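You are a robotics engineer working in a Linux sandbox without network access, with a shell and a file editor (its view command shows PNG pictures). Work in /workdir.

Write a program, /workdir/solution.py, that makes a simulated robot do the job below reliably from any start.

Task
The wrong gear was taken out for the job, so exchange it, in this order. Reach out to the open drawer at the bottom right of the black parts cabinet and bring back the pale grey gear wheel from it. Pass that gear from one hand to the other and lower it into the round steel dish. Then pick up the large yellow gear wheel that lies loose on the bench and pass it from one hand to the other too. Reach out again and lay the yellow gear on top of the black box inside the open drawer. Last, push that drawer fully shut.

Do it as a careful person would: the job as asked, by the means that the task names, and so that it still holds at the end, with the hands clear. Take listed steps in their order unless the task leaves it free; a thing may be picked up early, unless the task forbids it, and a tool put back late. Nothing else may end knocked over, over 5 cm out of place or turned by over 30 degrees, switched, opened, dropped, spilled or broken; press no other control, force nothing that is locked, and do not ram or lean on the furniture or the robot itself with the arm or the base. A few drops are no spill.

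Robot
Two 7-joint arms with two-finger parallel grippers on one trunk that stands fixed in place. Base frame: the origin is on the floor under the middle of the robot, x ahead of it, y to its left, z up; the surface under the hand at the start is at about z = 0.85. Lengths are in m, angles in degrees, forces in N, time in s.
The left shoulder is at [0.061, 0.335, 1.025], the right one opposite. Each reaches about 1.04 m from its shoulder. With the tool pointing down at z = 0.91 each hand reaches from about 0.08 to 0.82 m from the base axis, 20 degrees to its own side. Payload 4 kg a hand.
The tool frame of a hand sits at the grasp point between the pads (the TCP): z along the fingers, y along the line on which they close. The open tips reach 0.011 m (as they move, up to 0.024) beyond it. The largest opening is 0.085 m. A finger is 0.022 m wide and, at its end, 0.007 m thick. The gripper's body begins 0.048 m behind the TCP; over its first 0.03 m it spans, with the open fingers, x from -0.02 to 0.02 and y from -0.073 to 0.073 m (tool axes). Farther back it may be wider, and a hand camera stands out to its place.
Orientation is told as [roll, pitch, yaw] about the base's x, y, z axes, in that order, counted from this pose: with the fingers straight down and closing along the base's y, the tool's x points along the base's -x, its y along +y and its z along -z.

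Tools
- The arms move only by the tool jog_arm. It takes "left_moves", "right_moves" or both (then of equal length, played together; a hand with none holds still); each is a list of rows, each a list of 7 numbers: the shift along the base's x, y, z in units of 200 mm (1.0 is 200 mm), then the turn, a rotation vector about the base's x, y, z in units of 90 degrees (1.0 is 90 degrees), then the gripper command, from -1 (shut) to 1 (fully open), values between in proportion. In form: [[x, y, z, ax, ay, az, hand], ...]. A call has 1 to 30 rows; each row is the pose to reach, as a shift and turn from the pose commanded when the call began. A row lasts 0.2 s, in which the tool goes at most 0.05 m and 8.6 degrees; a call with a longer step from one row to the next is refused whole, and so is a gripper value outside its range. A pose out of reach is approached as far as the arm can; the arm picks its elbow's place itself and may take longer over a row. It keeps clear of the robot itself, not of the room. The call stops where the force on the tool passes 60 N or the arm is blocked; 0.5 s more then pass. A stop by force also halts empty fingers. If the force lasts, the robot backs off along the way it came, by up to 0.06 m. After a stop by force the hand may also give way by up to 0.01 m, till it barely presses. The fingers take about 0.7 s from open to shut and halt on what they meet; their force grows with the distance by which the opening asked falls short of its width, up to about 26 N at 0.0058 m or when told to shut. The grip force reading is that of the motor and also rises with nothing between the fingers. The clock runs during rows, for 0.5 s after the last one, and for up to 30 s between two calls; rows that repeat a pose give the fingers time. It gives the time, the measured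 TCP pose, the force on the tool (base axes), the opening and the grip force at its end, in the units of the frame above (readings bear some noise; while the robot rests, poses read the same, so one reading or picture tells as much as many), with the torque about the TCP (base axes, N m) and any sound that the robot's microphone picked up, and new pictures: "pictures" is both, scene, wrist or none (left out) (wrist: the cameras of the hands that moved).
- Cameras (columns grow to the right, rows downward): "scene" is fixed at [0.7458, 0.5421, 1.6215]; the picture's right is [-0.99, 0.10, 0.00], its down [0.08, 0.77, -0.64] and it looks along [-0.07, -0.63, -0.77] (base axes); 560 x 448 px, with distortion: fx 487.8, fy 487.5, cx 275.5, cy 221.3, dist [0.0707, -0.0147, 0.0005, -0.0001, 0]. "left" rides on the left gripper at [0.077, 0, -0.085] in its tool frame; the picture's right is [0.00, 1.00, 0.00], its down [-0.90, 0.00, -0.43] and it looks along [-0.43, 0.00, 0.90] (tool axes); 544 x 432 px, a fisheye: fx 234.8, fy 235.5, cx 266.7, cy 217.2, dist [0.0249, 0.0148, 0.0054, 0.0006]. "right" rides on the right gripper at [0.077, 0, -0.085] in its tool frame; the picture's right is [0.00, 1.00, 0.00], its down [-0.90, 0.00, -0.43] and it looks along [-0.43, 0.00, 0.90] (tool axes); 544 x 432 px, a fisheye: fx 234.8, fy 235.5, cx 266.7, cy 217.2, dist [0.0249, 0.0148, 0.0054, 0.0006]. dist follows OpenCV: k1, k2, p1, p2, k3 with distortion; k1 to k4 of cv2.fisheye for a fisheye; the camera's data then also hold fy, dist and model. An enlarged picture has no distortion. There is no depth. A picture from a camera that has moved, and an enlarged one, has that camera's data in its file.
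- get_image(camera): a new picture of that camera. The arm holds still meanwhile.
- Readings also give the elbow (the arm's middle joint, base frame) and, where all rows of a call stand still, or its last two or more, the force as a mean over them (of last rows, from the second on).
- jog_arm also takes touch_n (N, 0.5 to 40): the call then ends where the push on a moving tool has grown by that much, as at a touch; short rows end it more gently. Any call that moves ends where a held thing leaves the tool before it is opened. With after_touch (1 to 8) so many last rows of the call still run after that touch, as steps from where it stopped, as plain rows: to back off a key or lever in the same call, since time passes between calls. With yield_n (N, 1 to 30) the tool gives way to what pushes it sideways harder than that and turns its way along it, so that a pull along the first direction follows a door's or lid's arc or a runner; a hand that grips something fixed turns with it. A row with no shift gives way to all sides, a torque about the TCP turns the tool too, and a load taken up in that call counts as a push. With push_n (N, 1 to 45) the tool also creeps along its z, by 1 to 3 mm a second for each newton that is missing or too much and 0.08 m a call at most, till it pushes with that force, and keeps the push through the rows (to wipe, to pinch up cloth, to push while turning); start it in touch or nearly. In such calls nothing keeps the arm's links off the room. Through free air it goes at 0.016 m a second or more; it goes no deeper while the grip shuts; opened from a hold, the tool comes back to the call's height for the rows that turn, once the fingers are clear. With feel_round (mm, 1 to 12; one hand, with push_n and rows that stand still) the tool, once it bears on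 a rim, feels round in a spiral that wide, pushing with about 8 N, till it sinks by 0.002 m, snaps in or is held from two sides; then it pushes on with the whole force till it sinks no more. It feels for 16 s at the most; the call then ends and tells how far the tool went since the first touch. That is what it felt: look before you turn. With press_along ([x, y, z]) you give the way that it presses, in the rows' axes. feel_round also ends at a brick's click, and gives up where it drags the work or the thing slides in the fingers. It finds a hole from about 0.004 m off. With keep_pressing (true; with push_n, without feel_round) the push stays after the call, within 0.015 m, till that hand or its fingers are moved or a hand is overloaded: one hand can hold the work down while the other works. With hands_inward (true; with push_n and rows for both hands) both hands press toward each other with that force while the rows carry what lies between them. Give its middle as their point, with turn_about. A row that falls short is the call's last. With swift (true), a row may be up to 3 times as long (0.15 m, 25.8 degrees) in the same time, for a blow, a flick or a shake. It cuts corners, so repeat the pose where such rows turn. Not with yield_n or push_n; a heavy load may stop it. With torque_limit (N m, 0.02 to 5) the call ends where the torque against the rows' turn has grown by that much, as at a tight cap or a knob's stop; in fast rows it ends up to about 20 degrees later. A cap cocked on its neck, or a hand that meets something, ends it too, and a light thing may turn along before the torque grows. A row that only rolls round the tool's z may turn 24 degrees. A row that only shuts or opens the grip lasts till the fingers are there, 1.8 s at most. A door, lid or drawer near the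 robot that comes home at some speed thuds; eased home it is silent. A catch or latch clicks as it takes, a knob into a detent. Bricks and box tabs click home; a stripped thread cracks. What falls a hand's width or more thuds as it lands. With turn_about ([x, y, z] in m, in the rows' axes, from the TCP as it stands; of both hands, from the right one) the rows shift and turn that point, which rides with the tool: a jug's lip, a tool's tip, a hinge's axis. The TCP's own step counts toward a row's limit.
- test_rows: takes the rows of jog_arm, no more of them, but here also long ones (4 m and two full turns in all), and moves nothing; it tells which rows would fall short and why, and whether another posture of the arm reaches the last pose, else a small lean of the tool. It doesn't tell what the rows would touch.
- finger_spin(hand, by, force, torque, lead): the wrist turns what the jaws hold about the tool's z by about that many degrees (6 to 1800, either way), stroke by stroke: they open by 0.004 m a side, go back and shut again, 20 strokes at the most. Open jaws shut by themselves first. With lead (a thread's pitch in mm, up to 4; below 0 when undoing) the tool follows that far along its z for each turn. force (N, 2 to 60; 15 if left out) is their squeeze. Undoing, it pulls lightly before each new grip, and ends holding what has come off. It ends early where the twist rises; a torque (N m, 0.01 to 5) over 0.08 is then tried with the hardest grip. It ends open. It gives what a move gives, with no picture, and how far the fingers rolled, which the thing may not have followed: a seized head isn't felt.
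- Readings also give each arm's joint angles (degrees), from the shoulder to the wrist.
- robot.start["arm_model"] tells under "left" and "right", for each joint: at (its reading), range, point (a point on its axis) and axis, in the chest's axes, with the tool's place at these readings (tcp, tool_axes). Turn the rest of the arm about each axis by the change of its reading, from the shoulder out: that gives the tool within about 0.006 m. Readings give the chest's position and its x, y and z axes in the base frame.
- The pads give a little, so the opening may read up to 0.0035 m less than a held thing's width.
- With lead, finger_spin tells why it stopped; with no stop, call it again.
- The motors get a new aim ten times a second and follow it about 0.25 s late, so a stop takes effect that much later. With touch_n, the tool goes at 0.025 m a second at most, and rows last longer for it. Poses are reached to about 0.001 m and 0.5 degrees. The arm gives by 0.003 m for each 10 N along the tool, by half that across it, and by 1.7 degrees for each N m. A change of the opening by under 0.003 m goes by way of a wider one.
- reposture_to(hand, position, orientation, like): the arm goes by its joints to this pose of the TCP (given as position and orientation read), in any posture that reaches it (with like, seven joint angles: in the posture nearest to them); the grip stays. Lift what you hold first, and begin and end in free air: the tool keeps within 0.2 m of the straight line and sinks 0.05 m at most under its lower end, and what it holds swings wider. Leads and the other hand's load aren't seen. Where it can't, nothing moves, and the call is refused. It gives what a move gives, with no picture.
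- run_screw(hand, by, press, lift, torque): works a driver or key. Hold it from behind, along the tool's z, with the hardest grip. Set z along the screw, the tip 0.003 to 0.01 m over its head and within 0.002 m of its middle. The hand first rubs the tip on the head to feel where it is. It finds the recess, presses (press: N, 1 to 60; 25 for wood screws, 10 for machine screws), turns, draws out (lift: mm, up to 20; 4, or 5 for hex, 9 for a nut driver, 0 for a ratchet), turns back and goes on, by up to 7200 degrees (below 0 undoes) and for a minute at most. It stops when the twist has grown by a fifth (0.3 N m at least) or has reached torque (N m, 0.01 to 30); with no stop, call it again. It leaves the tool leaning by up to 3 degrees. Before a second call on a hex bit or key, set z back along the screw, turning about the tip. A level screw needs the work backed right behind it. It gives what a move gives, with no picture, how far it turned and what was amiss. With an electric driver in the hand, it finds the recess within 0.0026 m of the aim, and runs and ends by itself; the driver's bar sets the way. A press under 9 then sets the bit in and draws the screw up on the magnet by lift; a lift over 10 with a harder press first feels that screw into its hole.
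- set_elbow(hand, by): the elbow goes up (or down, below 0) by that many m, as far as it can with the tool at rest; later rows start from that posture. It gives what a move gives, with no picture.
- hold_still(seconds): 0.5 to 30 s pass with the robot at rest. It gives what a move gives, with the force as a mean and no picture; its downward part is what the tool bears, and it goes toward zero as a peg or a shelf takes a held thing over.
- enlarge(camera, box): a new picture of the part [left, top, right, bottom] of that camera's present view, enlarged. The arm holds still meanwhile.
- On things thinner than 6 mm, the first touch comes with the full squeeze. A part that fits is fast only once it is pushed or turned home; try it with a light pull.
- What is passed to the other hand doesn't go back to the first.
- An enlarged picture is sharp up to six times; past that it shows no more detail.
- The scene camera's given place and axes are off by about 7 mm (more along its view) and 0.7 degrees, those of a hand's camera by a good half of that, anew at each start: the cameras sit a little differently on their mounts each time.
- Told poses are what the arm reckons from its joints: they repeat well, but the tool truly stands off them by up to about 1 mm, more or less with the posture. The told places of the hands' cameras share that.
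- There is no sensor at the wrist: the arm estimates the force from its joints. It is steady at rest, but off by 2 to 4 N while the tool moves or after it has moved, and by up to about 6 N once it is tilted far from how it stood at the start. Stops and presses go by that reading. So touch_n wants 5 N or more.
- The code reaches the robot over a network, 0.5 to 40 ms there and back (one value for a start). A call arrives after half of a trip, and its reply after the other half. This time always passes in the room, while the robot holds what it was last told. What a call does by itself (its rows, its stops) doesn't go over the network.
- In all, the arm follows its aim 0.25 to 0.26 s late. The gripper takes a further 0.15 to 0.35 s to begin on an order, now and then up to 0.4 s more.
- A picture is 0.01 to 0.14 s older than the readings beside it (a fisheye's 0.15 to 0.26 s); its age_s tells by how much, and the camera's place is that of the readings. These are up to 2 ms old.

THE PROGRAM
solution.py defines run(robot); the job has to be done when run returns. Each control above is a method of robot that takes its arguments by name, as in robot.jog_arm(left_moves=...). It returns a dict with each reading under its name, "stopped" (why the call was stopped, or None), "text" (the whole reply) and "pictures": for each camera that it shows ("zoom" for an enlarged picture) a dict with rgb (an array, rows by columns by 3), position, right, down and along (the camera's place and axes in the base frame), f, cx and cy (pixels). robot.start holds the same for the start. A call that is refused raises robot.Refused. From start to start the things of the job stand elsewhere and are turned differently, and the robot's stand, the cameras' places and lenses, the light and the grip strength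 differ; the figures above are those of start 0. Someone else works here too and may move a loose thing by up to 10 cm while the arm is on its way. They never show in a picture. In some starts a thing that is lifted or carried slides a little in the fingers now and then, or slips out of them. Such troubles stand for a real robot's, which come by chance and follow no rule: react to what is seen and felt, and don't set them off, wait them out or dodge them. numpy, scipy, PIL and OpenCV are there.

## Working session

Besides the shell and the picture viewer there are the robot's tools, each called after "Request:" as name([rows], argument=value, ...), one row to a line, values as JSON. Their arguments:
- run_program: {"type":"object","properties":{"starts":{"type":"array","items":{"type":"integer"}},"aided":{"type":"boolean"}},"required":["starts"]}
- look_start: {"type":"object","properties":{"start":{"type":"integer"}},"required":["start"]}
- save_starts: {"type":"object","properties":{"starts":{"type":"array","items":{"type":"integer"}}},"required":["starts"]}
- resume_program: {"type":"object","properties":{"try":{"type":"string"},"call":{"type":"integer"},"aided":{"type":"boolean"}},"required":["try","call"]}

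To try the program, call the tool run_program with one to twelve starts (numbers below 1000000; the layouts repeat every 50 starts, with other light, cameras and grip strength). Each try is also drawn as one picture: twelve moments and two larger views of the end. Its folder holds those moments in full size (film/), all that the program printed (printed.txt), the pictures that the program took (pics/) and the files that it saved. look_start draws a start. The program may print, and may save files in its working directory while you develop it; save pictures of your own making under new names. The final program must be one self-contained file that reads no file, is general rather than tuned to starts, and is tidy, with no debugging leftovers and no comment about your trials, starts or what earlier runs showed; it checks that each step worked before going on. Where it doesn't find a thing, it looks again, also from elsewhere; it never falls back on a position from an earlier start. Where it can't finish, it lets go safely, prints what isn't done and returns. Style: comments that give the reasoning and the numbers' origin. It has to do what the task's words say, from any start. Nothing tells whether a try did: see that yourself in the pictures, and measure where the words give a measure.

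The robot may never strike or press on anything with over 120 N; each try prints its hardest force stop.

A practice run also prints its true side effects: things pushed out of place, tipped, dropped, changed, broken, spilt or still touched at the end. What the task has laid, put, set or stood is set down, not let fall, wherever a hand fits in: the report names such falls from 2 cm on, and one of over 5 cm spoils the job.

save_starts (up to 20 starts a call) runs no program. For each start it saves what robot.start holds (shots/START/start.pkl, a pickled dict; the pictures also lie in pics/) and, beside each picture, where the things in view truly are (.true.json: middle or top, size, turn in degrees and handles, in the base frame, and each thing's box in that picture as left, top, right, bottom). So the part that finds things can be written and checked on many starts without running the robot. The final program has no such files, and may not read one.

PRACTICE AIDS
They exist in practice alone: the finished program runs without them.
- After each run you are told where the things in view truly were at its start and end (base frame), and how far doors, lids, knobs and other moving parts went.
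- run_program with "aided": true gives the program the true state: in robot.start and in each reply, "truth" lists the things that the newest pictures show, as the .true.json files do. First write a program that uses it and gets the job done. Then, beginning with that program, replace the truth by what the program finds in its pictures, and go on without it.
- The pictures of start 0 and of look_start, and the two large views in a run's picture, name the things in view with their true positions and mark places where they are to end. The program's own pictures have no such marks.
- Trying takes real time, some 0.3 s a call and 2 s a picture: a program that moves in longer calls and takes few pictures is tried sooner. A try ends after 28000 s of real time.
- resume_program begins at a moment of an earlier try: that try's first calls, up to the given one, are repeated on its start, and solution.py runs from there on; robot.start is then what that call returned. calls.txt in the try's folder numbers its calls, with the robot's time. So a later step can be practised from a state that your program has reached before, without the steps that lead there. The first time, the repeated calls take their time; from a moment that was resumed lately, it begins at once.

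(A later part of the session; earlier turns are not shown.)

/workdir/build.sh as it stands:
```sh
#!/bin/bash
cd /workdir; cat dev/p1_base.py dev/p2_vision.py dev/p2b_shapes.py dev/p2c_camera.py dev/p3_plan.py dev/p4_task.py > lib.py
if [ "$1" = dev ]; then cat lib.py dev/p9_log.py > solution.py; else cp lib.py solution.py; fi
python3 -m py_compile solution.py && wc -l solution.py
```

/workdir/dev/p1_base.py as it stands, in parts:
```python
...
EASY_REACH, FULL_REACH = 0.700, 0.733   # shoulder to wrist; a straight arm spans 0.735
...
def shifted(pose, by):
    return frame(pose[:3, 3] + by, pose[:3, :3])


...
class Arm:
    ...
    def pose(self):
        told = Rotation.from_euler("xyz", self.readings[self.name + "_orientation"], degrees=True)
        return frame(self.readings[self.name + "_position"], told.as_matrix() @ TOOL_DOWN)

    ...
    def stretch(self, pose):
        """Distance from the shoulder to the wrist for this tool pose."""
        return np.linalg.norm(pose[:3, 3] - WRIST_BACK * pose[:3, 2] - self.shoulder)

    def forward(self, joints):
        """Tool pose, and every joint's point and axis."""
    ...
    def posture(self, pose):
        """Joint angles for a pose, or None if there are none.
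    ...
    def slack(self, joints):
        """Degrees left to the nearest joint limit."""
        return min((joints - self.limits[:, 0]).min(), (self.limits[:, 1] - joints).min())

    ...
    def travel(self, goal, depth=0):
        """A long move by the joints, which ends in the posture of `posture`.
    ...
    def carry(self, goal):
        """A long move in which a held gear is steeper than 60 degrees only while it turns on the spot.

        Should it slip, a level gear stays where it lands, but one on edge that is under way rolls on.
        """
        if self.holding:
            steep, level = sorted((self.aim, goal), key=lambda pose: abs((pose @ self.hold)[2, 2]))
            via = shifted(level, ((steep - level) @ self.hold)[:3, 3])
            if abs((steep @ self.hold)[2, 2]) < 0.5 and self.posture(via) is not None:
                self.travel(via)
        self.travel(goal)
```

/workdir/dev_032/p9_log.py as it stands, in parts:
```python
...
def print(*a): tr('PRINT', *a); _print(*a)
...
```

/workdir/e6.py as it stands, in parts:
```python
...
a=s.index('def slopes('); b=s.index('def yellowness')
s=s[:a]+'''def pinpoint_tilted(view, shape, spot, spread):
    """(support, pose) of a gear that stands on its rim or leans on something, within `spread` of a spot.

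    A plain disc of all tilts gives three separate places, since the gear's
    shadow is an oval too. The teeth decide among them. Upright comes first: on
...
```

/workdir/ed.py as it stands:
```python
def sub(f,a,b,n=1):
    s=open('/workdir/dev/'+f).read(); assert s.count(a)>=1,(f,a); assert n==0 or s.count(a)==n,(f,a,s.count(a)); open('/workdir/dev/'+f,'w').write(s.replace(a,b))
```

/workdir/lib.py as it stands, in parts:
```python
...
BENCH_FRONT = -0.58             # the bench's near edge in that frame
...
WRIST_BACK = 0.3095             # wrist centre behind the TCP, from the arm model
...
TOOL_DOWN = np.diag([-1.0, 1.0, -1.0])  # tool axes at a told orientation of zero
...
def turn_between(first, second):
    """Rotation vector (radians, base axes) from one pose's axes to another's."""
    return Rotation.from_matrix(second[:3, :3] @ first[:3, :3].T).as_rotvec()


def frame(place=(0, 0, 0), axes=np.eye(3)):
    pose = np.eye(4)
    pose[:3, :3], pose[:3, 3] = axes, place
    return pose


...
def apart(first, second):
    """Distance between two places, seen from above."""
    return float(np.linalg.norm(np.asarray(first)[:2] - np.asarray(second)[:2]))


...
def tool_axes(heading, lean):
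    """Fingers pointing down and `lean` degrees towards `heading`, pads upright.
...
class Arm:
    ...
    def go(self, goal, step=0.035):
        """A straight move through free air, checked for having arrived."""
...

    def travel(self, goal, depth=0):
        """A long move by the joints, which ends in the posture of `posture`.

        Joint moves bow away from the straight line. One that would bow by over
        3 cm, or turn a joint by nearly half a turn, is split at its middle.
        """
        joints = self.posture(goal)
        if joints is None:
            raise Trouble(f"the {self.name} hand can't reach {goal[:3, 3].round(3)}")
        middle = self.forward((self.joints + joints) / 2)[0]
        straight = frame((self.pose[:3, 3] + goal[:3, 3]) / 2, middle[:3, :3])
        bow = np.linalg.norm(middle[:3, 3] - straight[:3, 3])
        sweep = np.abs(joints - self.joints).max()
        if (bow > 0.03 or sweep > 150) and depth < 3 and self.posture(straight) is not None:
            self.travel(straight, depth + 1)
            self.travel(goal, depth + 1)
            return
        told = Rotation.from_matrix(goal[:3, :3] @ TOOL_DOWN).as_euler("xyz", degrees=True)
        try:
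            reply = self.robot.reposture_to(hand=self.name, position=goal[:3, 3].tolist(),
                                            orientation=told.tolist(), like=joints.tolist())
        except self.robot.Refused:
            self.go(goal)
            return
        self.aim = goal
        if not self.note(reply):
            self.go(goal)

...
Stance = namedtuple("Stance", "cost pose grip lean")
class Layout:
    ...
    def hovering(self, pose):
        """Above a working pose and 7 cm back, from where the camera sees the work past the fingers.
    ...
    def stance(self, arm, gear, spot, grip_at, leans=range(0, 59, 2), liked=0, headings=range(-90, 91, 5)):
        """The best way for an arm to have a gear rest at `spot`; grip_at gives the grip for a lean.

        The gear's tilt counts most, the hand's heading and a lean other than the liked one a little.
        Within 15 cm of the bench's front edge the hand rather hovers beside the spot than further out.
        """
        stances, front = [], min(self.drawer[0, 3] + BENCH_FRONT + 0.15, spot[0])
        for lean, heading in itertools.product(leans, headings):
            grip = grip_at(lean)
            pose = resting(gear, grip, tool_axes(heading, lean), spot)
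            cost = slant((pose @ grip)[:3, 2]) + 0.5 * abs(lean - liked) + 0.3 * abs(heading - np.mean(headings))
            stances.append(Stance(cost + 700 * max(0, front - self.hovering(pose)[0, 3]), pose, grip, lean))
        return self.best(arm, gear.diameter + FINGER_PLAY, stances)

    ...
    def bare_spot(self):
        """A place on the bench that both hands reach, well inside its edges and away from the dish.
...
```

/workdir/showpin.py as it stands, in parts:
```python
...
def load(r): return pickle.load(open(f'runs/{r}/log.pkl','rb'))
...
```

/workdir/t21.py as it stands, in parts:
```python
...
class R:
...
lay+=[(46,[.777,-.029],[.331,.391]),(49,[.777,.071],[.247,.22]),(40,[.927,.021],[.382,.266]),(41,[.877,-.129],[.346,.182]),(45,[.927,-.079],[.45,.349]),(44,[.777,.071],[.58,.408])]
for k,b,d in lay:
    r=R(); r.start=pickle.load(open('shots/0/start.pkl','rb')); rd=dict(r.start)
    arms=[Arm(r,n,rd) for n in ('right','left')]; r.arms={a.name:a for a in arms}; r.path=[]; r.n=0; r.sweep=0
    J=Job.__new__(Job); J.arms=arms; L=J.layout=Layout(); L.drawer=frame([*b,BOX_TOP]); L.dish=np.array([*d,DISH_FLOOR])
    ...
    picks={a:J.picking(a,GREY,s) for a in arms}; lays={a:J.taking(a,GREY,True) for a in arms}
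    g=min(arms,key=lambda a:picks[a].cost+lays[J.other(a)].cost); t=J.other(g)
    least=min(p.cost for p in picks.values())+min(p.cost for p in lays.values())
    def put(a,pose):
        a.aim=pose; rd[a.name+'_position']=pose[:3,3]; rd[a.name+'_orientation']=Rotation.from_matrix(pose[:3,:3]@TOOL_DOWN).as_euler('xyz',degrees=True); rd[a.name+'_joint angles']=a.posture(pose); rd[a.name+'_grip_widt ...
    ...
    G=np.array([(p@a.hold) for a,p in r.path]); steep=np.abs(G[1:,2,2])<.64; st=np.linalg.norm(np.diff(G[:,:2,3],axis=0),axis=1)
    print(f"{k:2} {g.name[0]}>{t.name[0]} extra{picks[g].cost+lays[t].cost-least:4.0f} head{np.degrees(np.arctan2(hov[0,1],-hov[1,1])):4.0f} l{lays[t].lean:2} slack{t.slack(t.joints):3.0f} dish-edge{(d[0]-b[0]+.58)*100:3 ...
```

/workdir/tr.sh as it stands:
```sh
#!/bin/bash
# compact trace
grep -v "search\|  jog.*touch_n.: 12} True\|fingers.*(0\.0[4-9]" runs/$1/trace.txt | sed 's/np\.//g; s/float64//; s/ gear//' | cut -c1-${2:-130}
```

```bash
cd /workdir && ./tr.sh 033_start77 330 | sed -n '/hand_over/,$p' | head -40; grep -c REFUSED runs/0[23]*/trace.txt | grep -v ':0'; ./tr.sh 033_start46 150 | grep -B6 -A8 slipped
```

```text
 116.3 #82 hand_over left
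 142.2 #94   pin21 grey 0.67 hub 0.84 z 1.0067 ([0.58, 0.068, 1.007], 97)
 142.2 #94  grip left moved [0.1, -0.0, 0.2] [-0.6, 0.1] w 0.0481 err [0.0, -1.6, 0.1]
 149.8 #98  fingers right (0,) 0.0481 lag [0.1, -0.6, 0.2] [0.5771, 0.0521, 1.0094]
 159.3 #103 lay_down right
 160.3 #105   pin22 grey 0.79 hub 0.10 z 1.0072 ([0.58, 0.068, 1.007], 97)
 160.3 #105  grip right moved [1.0, -0.1, -0.6] [0.3, 0.0] w 0.0481 err [-1.3, -1.6, -0.2]
 168.2 #107 REFUSED reposture_to it found no way there; nothing moved
 170.7 #109 PRINT Stopped: the right hand didn't get to [0.578 0.066 1.021]. Not done: grey into the dish; yellow gear on to the box; drawer shut.
 170.7 #109 free_hands
 170.7 #109 put_aside right
 180.3 #113   jog right {'touch_n': 8} True miss [0.3, 0.4, 4.6] [-2.8, -0.4, 7.1]
runs/033_start77/trace.txt:1
 122.8 #65  grip right moved [0.7, 0.1, 0.5] [-1.0, -1.1] w 0.0476 err [1.2, 1.3, -0.6]
 129.5 #68  fingers left (0,) 0.0472 lag [-0.5, 0.1, 0.3] [0.5475, 0.0351, 1.0098]
 139.8 #73 lay_down left
 140.9 #75   pin10 grey 0.66 hub -0.01 z 1.0072 ([0.548, 0.02, 1.007], 99)
 140.9 #75  grip left moved [1.4, -0.0, 0.6] [1.1, 0.9] w 0.0472 err [-0.3, 2.0, -0.3]
 156.4 #80 stopped reposture_to stopped (left hand): the held thing left the tool; the commanded pose is now the measured 
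 156.4 #80 PRINT Looking again: the grey slipped from the left hand.
 156.4 #80 free_hands
 164.4 #83 find grey 
 164.4 #85   pin11 grey 0.00 hub 0.12 z 0.8565 ([0.516, 0.243, 0.852], 180)
 164.4 #85  inspect scene None err None
 164.4 #86   pin12 grey 0.02 hub 0.05 z 0.8728 ([0.516, 0.243, 0.852], 180)
 164.4 #86  inspect scene None err None
 164.4 #87   pin13 grey 0.00 hub 0.88 z 0.8764 ([0.516, 0.243, 0.852], 180)
 164.4 #87  inspect scene None err None
```

```bash
cd /workdir && sed -e "s/^for k,b,d in lay:/lay=[l for l in lay if l[0] in (27,46,49,40,41,45,21,3,15)]\nfor k,b,d in lay:/" -e "s/s.n+=1/s.n+=1; hand==s.tk and print('    ',np.round(a.joints).astype(int).tolist(),'->',np.round(like).astype(int).tolist(),np.round(position,2))/" -e "s/t=J.other(g)$/t=J.other(g); r.tk=t.name if k==27 else None/" t21.py > t22.py && python3 t22.py lib | grep -B8 '^27'; python3 - <<'E'
import pickle
s=pickle.load(open('shots/0/start.pkl','rb')); print(s['arm_model']['right']['range'])
E
sed -n 103,112p runs/033_start77/calls.txt
```

```text
 3 r>l extra   0 head -55 l 0 slack 42 dish-edge 19 min-edge 15 n5+5 low 7.9 gap 7.0 z 16 steep path 12 all  52
15 r>l extra   2 head -60 l 0 slack 41 dish-edge 19 min-edge 15 n6+6 low 7.5 gap 7.0 z 15 steep path 12 all  84
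21 r>l extra   0 head -85 l 0 slack 31 dish-edge 16 min-edge 15 n5+6 low 8.0 gap 7.0 z 16 steep path 12 all  59
     [-13, 54, -37, 100, -89, 48, -67] -> [-6, 64, -33, 68, -57, 75, -75] [0.58 0.06 1.01]
     [-6, 64, -33, 68, -57, 75, -75] -> [8, 66, -30, 30, -29, 98, -94] [0.58 0.06 1.02]
     [8, 66, -30, 30, -29, 98, -94] -> [33, 57, -29, 21, 25, 104, -113] [0.58 0.07 1.02]
     [33, 57, -29, 21, 25, 104, -113] -> [49, 54, -33, 39, 26, 92, -139] [0.4  0.22 0.98]
27 l>r extra   0 head -70 l 0 slack 25 dish-edge 17 min-edge 15 n5+4 low 6.9 gap 7.0 z 16 steep path 11 all  57
[[-175.0, 175.0], [-126.0, 126.0], [-175.0, 175.0], [2.0, 145.0], [-175.0, 175.0], [-117.0, 117.0], [-175.0, 175.0]]
103 159.3 s reposture_to
104 160.3 s hold_still
105 160.4 s enlarge
106 165.8 s reposture_to
107 168.2 s reposture_to
108 170.0 s jog_arm
109 170.7 s jog_arm
110 175.4 s reposture_to
111 176.5 s jog_arm
112 178.6 s jog_arm
```

```bash
cd /workdir && cp lib.py solution.py && cat >> solution.py <<'E'

import pickle
def run(robot):
    s = robot.start
    print(s['right_position'], s['right_orientation'], s['right_joint angles'], s['right_elbow'])
    told = Rotation.from_euler("xyz", s["right_orientation"], degrees=True)
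    now = frame(s['right_position'], told.as_matrix() @ TOOL_DOWN)
    for place, head in (([0.578, 0.066, 1.021], -70), ([0.578, 0.066, 1.021], 0), ([0.56, 0.055, 1.021], -70), ([0.55, 0.045, 1.021], -70)):
        goal = frame(place, tool_axes(head, 0))
        way, t = goal[:3, 3] - now[:3, 3], turn_between(now, goal)
        rows = [[*(way * k / 0.2), *(t * k / (np.pi / 2)), -1] for k in np.arange(1, 11) / 10]
        print(place, head, np.linalg.norm(goal[:3, 3] + (0, 0, WRIST_BACK) - (0.061, -0.335, 1.025)).round(3), robot.test_rows(right_moves=np.array(rows).tolist())['text'][:500])
E
```

```text
(no output)
```

Request:
resume_program(try="033_start77", call=107, aided=true)

```text
start 77: the program ran to its end; ended at 168 s after 4 calls; force stops 0; side effects: gear grey is still touched; picture: runs/034_start77/film.png
truly, at the start (base frame, m): large gear wheel middle [0.823, 0.119, 0.903], turned -90.0 degrees; parts dish middle [0.419, 0.151, 0.867], turned -169.0 degrees; large gear wheel middle [0.706, -0.093, 0.855], turned -107.0 degrees; project box middle [0.827, 0.121, 0.886], turned -90.0 degrees; bottom-row far-right drawer middle [0.853, 0.121, 0.889], slid to 0.115 (shut 0.0, open 0.118)
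truly, at the end (base frame, m): large gear wheel middle [0.57, 0.071, 1.006], turned -165.0 degrees; parts dish middle [0.419, 0.151, 0.867], turned -169.0 degrees; large gear wheel middle [0.706, -0.093, 0.855], turned -107.0 degrees; project box middle [0.827, 0.121, 0.886], turned -90.0 degrees; bottom-row far-right drawer middle [0.853, 0.121, 0.889], slid to 0.1149 (shut 0.0, open 0.118); small motor middle [0.884, 0.107, 0.881], turned -10.0 degrees; sweep button middle [0.537, 0.658, 0.883], slid to -0.0 (shut 0.0, open 0.003); servo tester switch middle [0.537, 0.694, 0.882], turned to -12.0 degrees (shut -12.0, open 12.0); servo angle dial middle [0.541, 0.738, 0.889], turned to -0.0 degrees (shut -90.0, open 90.0); battery pack middle [0.591, 0.662, 0.896], turned -90.0 degrees; fourth-lowest-row far-right drawer middle [0.969, 0.091, 1.067], slid to 0.0 (shut 0.0, open 0.118); third-lowest-row far-right drawer middle [0.968, 0.121, 1.011], slid to 0.0 (shut 0.0, open 0.118); servo tester middle [0.565, 0.7, 0.884], turned -90.0 degrees; fifth-lowest-row far-right drawer middle [0.965, 0.091, 1.112], slid to 0.004 (shut 0.0, open 0.118); second-lowest-row far-right drawer middle [0.968, 0.121, 0.95], slid to 0.0 (shut 0.0, open 0.118); fourth-lowest-row seventh-from-left drawer middle [0.969, 0.151, 1.067], slid to 0.0 (shut 0.0, open 0.118)
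truly, parts that move: bottom-row far-right drawer slides from 0 (shut) to 118 (open) mm: 115 at the start, 114.9 to 115 on the way, 114.9 at the end; sweep button slides from 0 (shut) to 3 (open) mm: -0 at the start, -0 to -0 on the way, -0 at the end; servo tester switch turns from -12 (shut) to 12 (open) degrees: -12 at the start, -12 to -12 on the way, -12 at the end; servo angle dial turns from -90 (shut) to 90 (open) degrees: -0 at the start, -0 to -0 on the way, -0 at the end; servo horn turns from -92 (shut) to 92 (open) degrees: -0 at the start, -0 to -0 on the way, -0 at the end; fifth-lowest-row far-right drawer slides from 0 (shut) to 118 (open) mm: 4 at the start, 4 to 4 on the way, 4 at the end; fourth-lowest-row far-right drawer slides from 0 (shut) to 118 (open) mm: 0 at the start, 0 to 0 on the way, 0 at the end; motors drawer slides from 0 (shut) to 118 (open) mm: 0 at the start, 0 to 0 on the way, 0 at the end
[0.5774, 0.0589, 1.0151] [-53.0, -28.3, -165.6] [7.7, 65.2, -28.2, 33.4, -31.3, 96.8, -23.7] [0.4381, -0.285, 1.2041]
[0.578, 0.066, 1.021] -70 0.722 every row is in reach
[0.578, 0.066, 1.021] 0 0.722 every row is in reach
[0.56, 0.055, 1.021] -70 0.703 every row is in reach
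[0.55, 0.045, 1.021] -70 0.691 every row is in reach
```

```bash
cd /workdir && cp lib.py solution.py && cat >> solution.py <<'E'

def run(robot):
    s = robot.start
    told = Rotation.from_euler("xyz", s["right_orientation"], degrees=True)
    now = frame(s['right_position'], told.as_matrix() @ TOOL_DOWN)
    for place, head in (([0.578, 0.066, 1.021], 70), ([0.578, 0.066, 1.021], 30), ([0.56, 0.055, 1.021], 70)):
        goal = frame(place, tool_axes(head, 0))
        way, t = goal[:3, 3] - now[:3, 3], turn_between(now, goal)
        rows = [[*(way * k / 0.2), *(t * k / (np.pi / 2)), -1] for k in np.arange(1, 13) / 12]
        print(place, head, robot.test_rows(right_moves=np.array(rows).tolist())['text'][:400])
    goal = frame([0.578, 0.066, 1.021], tool_axes(70, 0))
    way, t = goal[:3, 3] - now[:3, 3], turn_between(now, goal)
    r = robot.jog_arm(right_moves=np.array([[*(way * k / 0.2), *(t * k / (np.pi / 2)), -1] for k in np.arange(1, 13) / 12]).tolist())
    print(r['right_position'], r['right_orientation'], r['right_joint angles'], r['text'][:200])
E
```

```text
(no output)
```

Request:
resume_program(try="033_start77", call=107)

```text
start 77: the program ran to its end; ended at 170 s after 4 calls; force stops 0; side effects: gear grey is still touched; picture: runs/035_start77/film.png
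truly, at the start (base frame, m): large gear wheel middle [0.823, 0.119, 0.903], turned -90.0 degrees; parts dish middle [0.419, 0.151, 0.867], turned -169.0 degrees; large gear wheel middle [0.706, -0.093, 0.855], turned -107.0 degrees; project box middle [0.827, 0.121, 0.886], turned -90.0 degrees; bottom-row far-right drawer middle [0.853, 0.121, 0.889], slid to 0.115 (shut 0.0, open 0.118)
truly, at the end (base frame, m): large gear wheel middle [0.568, 0.068, 1.005], turned -149.0 degrees; parts dish middle [0.419, 0.151, 0.867], turned -169.0 degrees; large gear wheel middle [0.706, -0.093, 0.855], turned -107.0 degrees; project box middle [0.827, 0.121, 0.886], turned -90.0 degrees; bottom-row far-right drawer middle [0.853, 0.121, 0.889], slid to 0.1149 (shut 0.0, open 0.118); small motor middle [0.884, 0.107, 0.881], turned -10.0 degrees; sweep button middle [0.537, 0.658, 0.883], slid to -0.0 (shut 0.0, open 0.003); servo tester switch middle [0.537, 0.694, 0.882], turned to -12.0 degrees (shut -12.0, open 12.0); servo angle dial middle [0.541, 0.738, 0.889], turned to -0.0 degrees (shut -90.0, open 90.0); battery pack middle [0.591, 0.662, 0.896], turned -90.0 degrees; jumper wire middle [0.507, 0.778, 0.852], turned 50.0 degrees; servo tester middle [0.565, 0.7, 0.884], turned -90.0 degrees; fourth-lowest-row far-right drawer middle [0.969, 0.091, 1.067], slid to 0.0 (shut 0.0, open 0.118); third-lowest-row far-right drawer middle [0.968, 0.121, 1.011], slid to 0.0 (shut 0.0, open 0.118); fifth-lowest-row far-right drawer middle [0.965, 0.091, 1.112], slid to 0.004 (shut 0.0, open 0.118); second-lowest-row far-right drawer middle [0.968, 0.121, 0.95], slid to 0.0 (shut 0.0, open 0.118)
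truly, parts that move: bottom-row far-right drawer slides from 0 (shut) to 118 (open) mm: 115 at the start, 114.9 to 115 on the way, 114.9 at the end; sweep button slides from 0 (shut) to 3 (open) mm: -0 at the start, -0 to -0 on the way, -0 at the end; servo tester switch turns from -12 (shut) to 12 (open) degrees: -12 at the start, -12 to -12 on the way, -12 at the end; servo angle dial turns from -90 (shut) to 90 (open) degrees: -0 at the start, -0 to -0 on the way, -0 at the end; fourth-lowest-row far-right drawer slides from 0 (shut) to 118 (open) mm: 0 at the start, 0 to 0 on the way, 0 at the end; third-lowest-row far-right drawer slides from 0 (shut) to 118 (open) mm: 0 at the start, 0 to 0 on the way, 0 at the end; fifth-lowest-row far-right drawer slides from 0 (shut) to 118 (open) mm: 4 at the start, 4 to 4 on the way, 4 at the end; second-lowest-row far-right drawer slides from 0 (shut) to 118 (open) mm: 0 at the start, 0 to 0 on the way, 0 at the end
[0.578, 0.066, 1.021] 70 right hand would fall short: row 4, 5, 6, 7, 8, 9, 10, 11 (row 4: joint 4, 6 at its end (1 is at the shoulder); short by 0.003 m and 8.0 degrees; another posture of the arm reaches the last pose)
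[0.578, 0.066, 1.021] 30 every row is in reach
[0.56, 0.055, 1.021] 70 right hand would fall short: row 4, 5, 6, 7, 8, 9, 10 (row 4: joint 4, 6 at its end (1 is at the shoulder); short by 0.001 m and 4.0 degrees; another posture of the arm reaches the last pose)
[0.5753, 0.0602, 1.0165] [-42.5, -16.8, -154.3] [18.8, 72.7, -12.0, 2.2, -35.0, 117.5, -18.2] clock: 170.4
left_position: [0.2501, 0.5598, 1.0601]
left_orientation: [0.0, 10.1, -179.8]
left_contact_force: [-0.4, 0.5, 1.4]
left_ft_torque: [0.05, -0.32, 0.04]
left_grip_width: 0.0645
left_grip_fo
```

```bash
cd /workdir && python3 - <<'E'
from ed import sub
sub('p1_base.py','''        if self.holding:
            steep, level = sorted((self.aim, goal), key=lambda pose: abs((pose @ self.hold)[2, 2]))
            via = shifted(level, ((steep - level) @ self.hold)[:3, 3])
            if abs((steep @ self.hold)[2, 2]) < 0.5 and self.posture(via) is not None:
                self.travel(via)
        self.travel(goal)
''','''        if self.holding:
            steep, level = sorted((self.aim, goal), key=lambda pose: abs((pose @ self.hold)[2, 2]))
            if abs((steep @ self.hold)[2, 2]) < 0.5:
                # The wrist swings outwards in the turn, so a stretched arm turns a little way off the spot.
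                for share in (1, 0.85, 0.7, 0.55, 0.4):
                    via = shifted(level, share * ((steep - level) @ self.hold)[:3, 3])
                    if self.stretch(via) < EASY_REACH - 0.03 and self.posture(via) is not None:
                        self.travel(via)
                        break
        self.travel(goal)
''')
E
./build.sh
python3 - <<'E'
s=open('/workdir/t21.py').read()
s=s.replace("s.n+=1","s.n+=1; s.way.append((a.stretch(a.forward(np.array(like))[0]),a.slack(np.array(like)),like[5],min(a.forward(j)[0][2,3] for j in np.linspace(a.joints,like,9))-min(a.pose[2,3],position[2])))")
s=s.replace("r.sweep=0","r.sweep=0; r.way=[]")
s=s.replace("for k,b,d in lay:","rng=np.random.default_rng(1); lay=[(k,np.array(b)+rng.normal(0,.001,2),np.array(d)+rng.normal(0,.002+.03*(rep>0),2)) for rep in range(3) for k,b,d in lay]\nfor k,b,d in lay:")
s=s.replace("    def put(a","    if picks[g].cost+lays[t].cost>least+100 or least==np.inf: continue\n    def put(a")
s=s.replace("""all{st.sum()*100:4.0f}")""","""all{st.sum()*100:4.0f} | {max(w[0] for w in r.way[:-1]):.3f} {r.way[-1][0]:.3f} {min(w[1] for w in r.way):.0f} {min(w[2] for w in r.way):.0f} {min(w[3] for w in r.way):.3f} {r.sweep:.0f}")""")
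open('/workdir/t23.py','w').write(s)
E
python3 t23.py good_032 > o_old.txt & python3 t23.py lib > o_new.txt; wait
for f in o_old.txt o_new.txt; do echo $f $(wc -l < $f); cut -d'|' -f2 $f | python3 -c "
import sys,numpy as np; a=np.loadtxt(sys.stdin); print('stretch mid,end; slack; j6; sink; sweep'); print(np.percentile(a,[0,5,50,95,100],axis=0).round(3))"; done; sort -t'|' -k2 o_new.txt | tail -6; sort -t'|' -k2 o_old.txt | tail -3
```

```text
1350 solution.py
o_old.txt 108
stretch mid,end; slack; j6; sink; sweep
[[ 6.370e-01  2.940e-01  1.000e+01  3.400e+01 -1.400e-02  3.300e+01]
 [ 6.760e-01  3.310e-01  1.700e+01  4.035e+01 -1.200e-02  3.500e+01]
 [ 7.010e-01  5.100e-01  2.400e+01  5.100e+01 -1.000e-02  3.800e+01]
 [ 7.240e-01  6.740e-01  3.265e+01  5.800e+01 -7.000e-03  6.100e+01]
 [ 7.250e-01  6.990e-01  3.700e+01  6.100e+01 -6.000e-03  7.600e+01]]
o_new.txt 108
stretch mid,end; slack; j6; sink; sweep
[[ 6.540e-01  3.330e-01  1.100e+01  3.400e+01 -2.100e-02  2.900e+01]
 [ 6.810e-01  3.610e-01  1.500e+01  4.035e+01 -1.900e-02  3.400e+01]
 [ 6.920e-01  5.100e-01  1.800e+01  5.100e+01 -9.000e-03  4.100e+01]
 [ 7.120e-01  6.810e-01  2.300e+01  5.765e+01 -7.000e-03  6.130e+01]
 [ 7.290e-01  7.260e-01  3.100e+01  6.100e+01 -6.000e-03  9.000e+01]]
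 0 r>l extra  39 head   0 l 4 slack 35 dish-edge 39 min-edge 20 n7+5 low 8.0 gap 7.2 z 13 steep path 13 all  59 | 0.713 0.658 15 34 -0.016 41
 0 r>l extra  39 head   0 l 8 slack 38 dish-edge 41 min-edge 20 n7+5 low 8.0 gap 7.3 z 13 steep path 13 all  60 | 0.714 0.660 15 34 -0.017 41
 0 r>l extra  41 head   0 l10 slack 40 dish-edge 41 min-edge 20 n7+5 low 7.9 gap 7.4 z 12 steep path 13 all  60 | 0.714 0.662 15 34 -0.017 41
19 r>l extra   0 head   0 l 0 slack 41 dish-edge 31 min-edge 24 n5+3 low 8.0 gap 4.5 z 16 steep path 11 all  53 | 0.717 0.577 17 46 -0.017 59
27 l>r extra   0 head -75 l 0 slack 25 dish-edge 17 min-edge 15 n5+4 low 6.5 gap 5.7 z 16 steep path 20 all  48 | 0.721 0.700 14 58 -0.007 33
27 l>r extra   0 head -90 l 0 slack 18 dish-edge 14 min-edge 14 n5+4 low 6.6 gap 5.7 z 16 steep path 22 all  50 | 0.729 0.716 11 58 -0.007 32
15 r>l extra   2 head   0 l 0 slack 32 dish-edge 18 min-edge 11 n5+3 low 7.6 gap 5.6 z 15 steep path 32 all  63 | 0.725 0.407 18 44 -0.011 53
 7 r>l extra   2 head   0 l 0 slack 35 dish-edge 22 min-edge 15 n5+4 low 7.4 gap 4.6 z 15 steep path 25 all  49 | 0.725 0.425 18 44 -0.011 42
 7 r>l extra   2 head   0 l 0 slack 46 dish-edge 27 min-edge 20 n5+4 low 7.4 gap 3.9 z 15 steep path 22 all  44 | 0.725 0.476 18 44 -0.011 42
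```

```bash
cd /workdir && python3 - <<'E'
from ed import sub
sub('p1_base.py','def travel(self, goal, depth=0):','def travel(self, goal, depth=0, waypoint=False):')
sub('p1_base.py','''is split at its middle.
''','''is split at its middle.
        A mere waypoint is left out if the robot finds no way to it.
''')
sub('p1_base.py','''            self.travel(straight, depth + 1)
            self.travel(goal, depth + 1)
''','''            self.travel(straight, depth + 1, waypoint=True)
            self.travel(goal, depth + 1, waypoint)
''')
sub('p1_base.py','''        except self.robot.Refused:
            self.go(goal)
            return
''','''        except self.robot.Refused:
            if not waypoint:
                self.go(goal)
            return
''')
sub('p1_base.py','self.travel(via)','self.travel(via, waypoint=True)')
sub('p3_plan.py','''        Within 15 cm of the bench's front edge the hand rather hovers beside the spot than further out.
        """
        stances, front = [], min(self.drawer[0, 3] + BENCH_FRONT + 0.15, spot[0])
''','''        Within 15 cm of the bench's near edge the hand rather hovers beside the spot, on its inner
        side, than further out, where a gear that slips would fall to the floor.
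        """
        stances, inside = [], self.bare_spot()
        front = min(self.drawer[0, 3] + BENCH_FRONT + 0.15, spot[0])
''')
sub('p3_plan.py','''            stances.append(Stance(cost + 700 * max(0, front - self.hovering(pose)[0, 3]), pose, grip, lean))
''','''            hover = self.hovering(pose)[:3, 3]
            stances.append(Stance(cost + 700 * max(0, front - hover[0]) + 10 * apart(hover, inside), pose, grip, lean))
''')
E
./build.sh; awk 'length>120{print FILENAME": "FNR": "length}' lib.py
(python3 t20.py good_032 > s_old.txt; python3 t20.py lib > s_new.txt) & python3 t23.py lib > o_new.txt; wait
cut -d'|' -f2 o_new.txt | python3 -c "
import sys,numpy as np; np.set_printoptions(suppress=True); a=np.loadtxt(sys.stdin); print('stretch mid,end; slack; j6; sink; sweep'); print(np.percentile(a,[0,5,50,95,100],axis=0).round(3))"; sort -t'|' -k2 o_new.txt | tail -3; head -36 o_new.txt | grep -v 'head   0'; diff <(sed 's/:c *[0-9]*//g' s_old.txt) <(sed 's/:c *[0-9]*//g' s_new.txt)
```

```text
1355 solution.py
stretch mid,end; slack; j6; sink; sweep
[[ 0.654  0.327  6.    34.    -0.021 29.   ]
 [ 0.681  0.381 15.    40.35  -0.019 34.   ]
 [ 0.693  0.521 18.    51.    -0.009 42.   ]
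 [ 0.709  0.668 23.    57.65  -0.007 60.   ]
 [ 0.717  0.687 31.    61.    -0.006 80.   ]]
 0 r>l extra  39 head   0 l 8 slack 38 dish-edge 41 min-edge 20 n7+5 low 8.0 gap 7.3 z 13 steep path 13 all  60 | 0.714 0.660 15 34 -0.017 41
 0 r>l extra  41 head   0 l10 slack 40 dish-edge 41 min-edge 20 n7+5 low 7.9 gap 7.4 z 12 steep path 13 all  60 | 0.714 0.662 15 34 -0.017 41
19 r>l extra   0 head   0 l 0 slack 41 dish-edge 31 min-edge 24 n5+3 low 8.0 gap 4.5 z 16 steep path 11 all  53 | 0.717 0.577 17 46 -0.017 59
 1 r>l extra   0 head  90 l 0 slack 20 dish-edge  7 min-edge  7 n5+6 low 8.0 gap 7.0 z 16 steep path 12 all  66 | 0.688 0.345 18 51 -0.009 46
 3 r>l extra   0 head  55 l 0 slack 45 dish-edge 19 min-edge 15 n5+5 low 8.0 gap 7.0 z 16 steep path 12 all  51 | 0.687 0.529 18 51 -0.009 38
 4 r>l extra   0 head  90 l 0 slack 36 dish-edge 15 min-edge 15 n5+5 low 7.9 gap 7.0 z 16 steep path 12 all  64 | 0.699 0.447 17 55 -0.008 53
 8 l>r extra   0 head  90 l 0 slack 41 dish-edge  7 min-edge  7 n6+3 low 8.0 gap 7.0 z 13 steep path 11 all  55 | 0.681 0.584 22 56 -0.015 42
13 r>l extra   0 head  90 l 0 slack 27 dish-edge 11 min-edge 11 n5+5 low 8.0 gap 7.0 z 16 steep path 12 all  65 | 0.697 0.424 17 55 -0.008 57
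15 r>l extra   2 head  60 l 0 slack 36 dish-edge 18 min-edge 15 n6+6 low 7.6 gap 7.0 z 15 steep path 12 all  72 | 0.709 0.425 17 44 -0.011 45
16 r>l extra   0 head -85 l 0 slack 44 dish-edge 15 min-edge 15 n5+5 low 7.7 gap 7.0 z 16 steep path 12 all  54 | 0.694 0.469 16 52 -0.009 50
21 r>l extra   0 head  85 l 0 slack 22 dish-edge 15 min-edge 15 n5+5 low 8.0 gap 7.0 z 16 steep path 12 all  52 | 0.688 0.460 18 51 -0.009 49
23 r>l extra   0 head  90 l 0 slack 25 dish-edge 13 min-edge 13 n5+5 low 8.0 gap 7.0 z 16 steep path 12 all  58 | 0.687 0.404 18 51 -0.009 60
25 l>r extra  13 head  20 l20 slack 43 dish-edge 30 min-edge 24 n5+5 low 8.0 gap 4.7 z 14 steep path  8 all  48 | 0.677 0.670 30 61 -0.006 29
27 l>r extra   0 head  75 l 0 slack 39 dish-edge 17 min-edge 15 n5+5 low 6.8 gap 7.0 z 16 steep path 14 all  44 | 0.704 0.598 17 58 -0.007 33
46 r>l extra   0 head  90 l 0 slack 25 dish-edge 13 min-edge 13 n5+6 low 8.0 gap 7.0 z 16 steep path 12 all  69 | 0.688 0.372 17 51 -0.009 50
49 l>r extra   0 head  90 l 0 slack 41 dish-edge  4 min-edge  4 n5+5 low 6.9 gap 7.0 z 16 steep path 13 all  58 | 0.704 0.582 15 56 -0.007 34
40 l>r extra   1 head  90 l 2 slack 33 dish-edge  4 min-edge  4 n6+3 low 8.0 gap 7.1 z 13 steep path 13 all  62 | 0.681 0.665 22 56 -0.015 42
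41 r>l extra   0 head  90 l 0 slack 19 dish-edge  5 min-edge  5 n5+5 low 7.6 gap 7.0 z 15 steep path 14 all  66 | 0.689 0.447 19 49 -0.009 51
45 r>l extra   0 head  90 l 0 slack 45 dish-edge 10 min-edge 10 n5+3 low 8.0 gap 7.0 z 14 steep path  9 all  73 | 0.690 0.472 23 54 -0.014 80
```

```bash
cd /workdir && awk -F'|' '{split($2,a," "); if (a[3]<14) print}' o_new.txt; ./build.sh dev
```

```text
 3 r>l extra   0 head  90 l 0 slack  6 dish-edge 12 min-edge 12 n5+5 low 8.0 gap 7.0 z 16 steep path 12 all  54 | 0.686 0.524 6 51 -0.009 38
41 r>l extra   0 head  90 l 0 slack 13 dish-edge -1 min-edge -1 n5+5 low 7.6 gap 7.0 z 15 steep path 14 all  72 | 0.689 0.402 13 49 -0.009 57
21 r>l extra   0 head  90 l 0 slack  9 dish-edge 11 min-edge 11 n5+5 low 8.0 gap 7.0 z 16 steep path 12 all  55 | 0.687 0.461 9 51 -0.009 48
1430 solution.py
```

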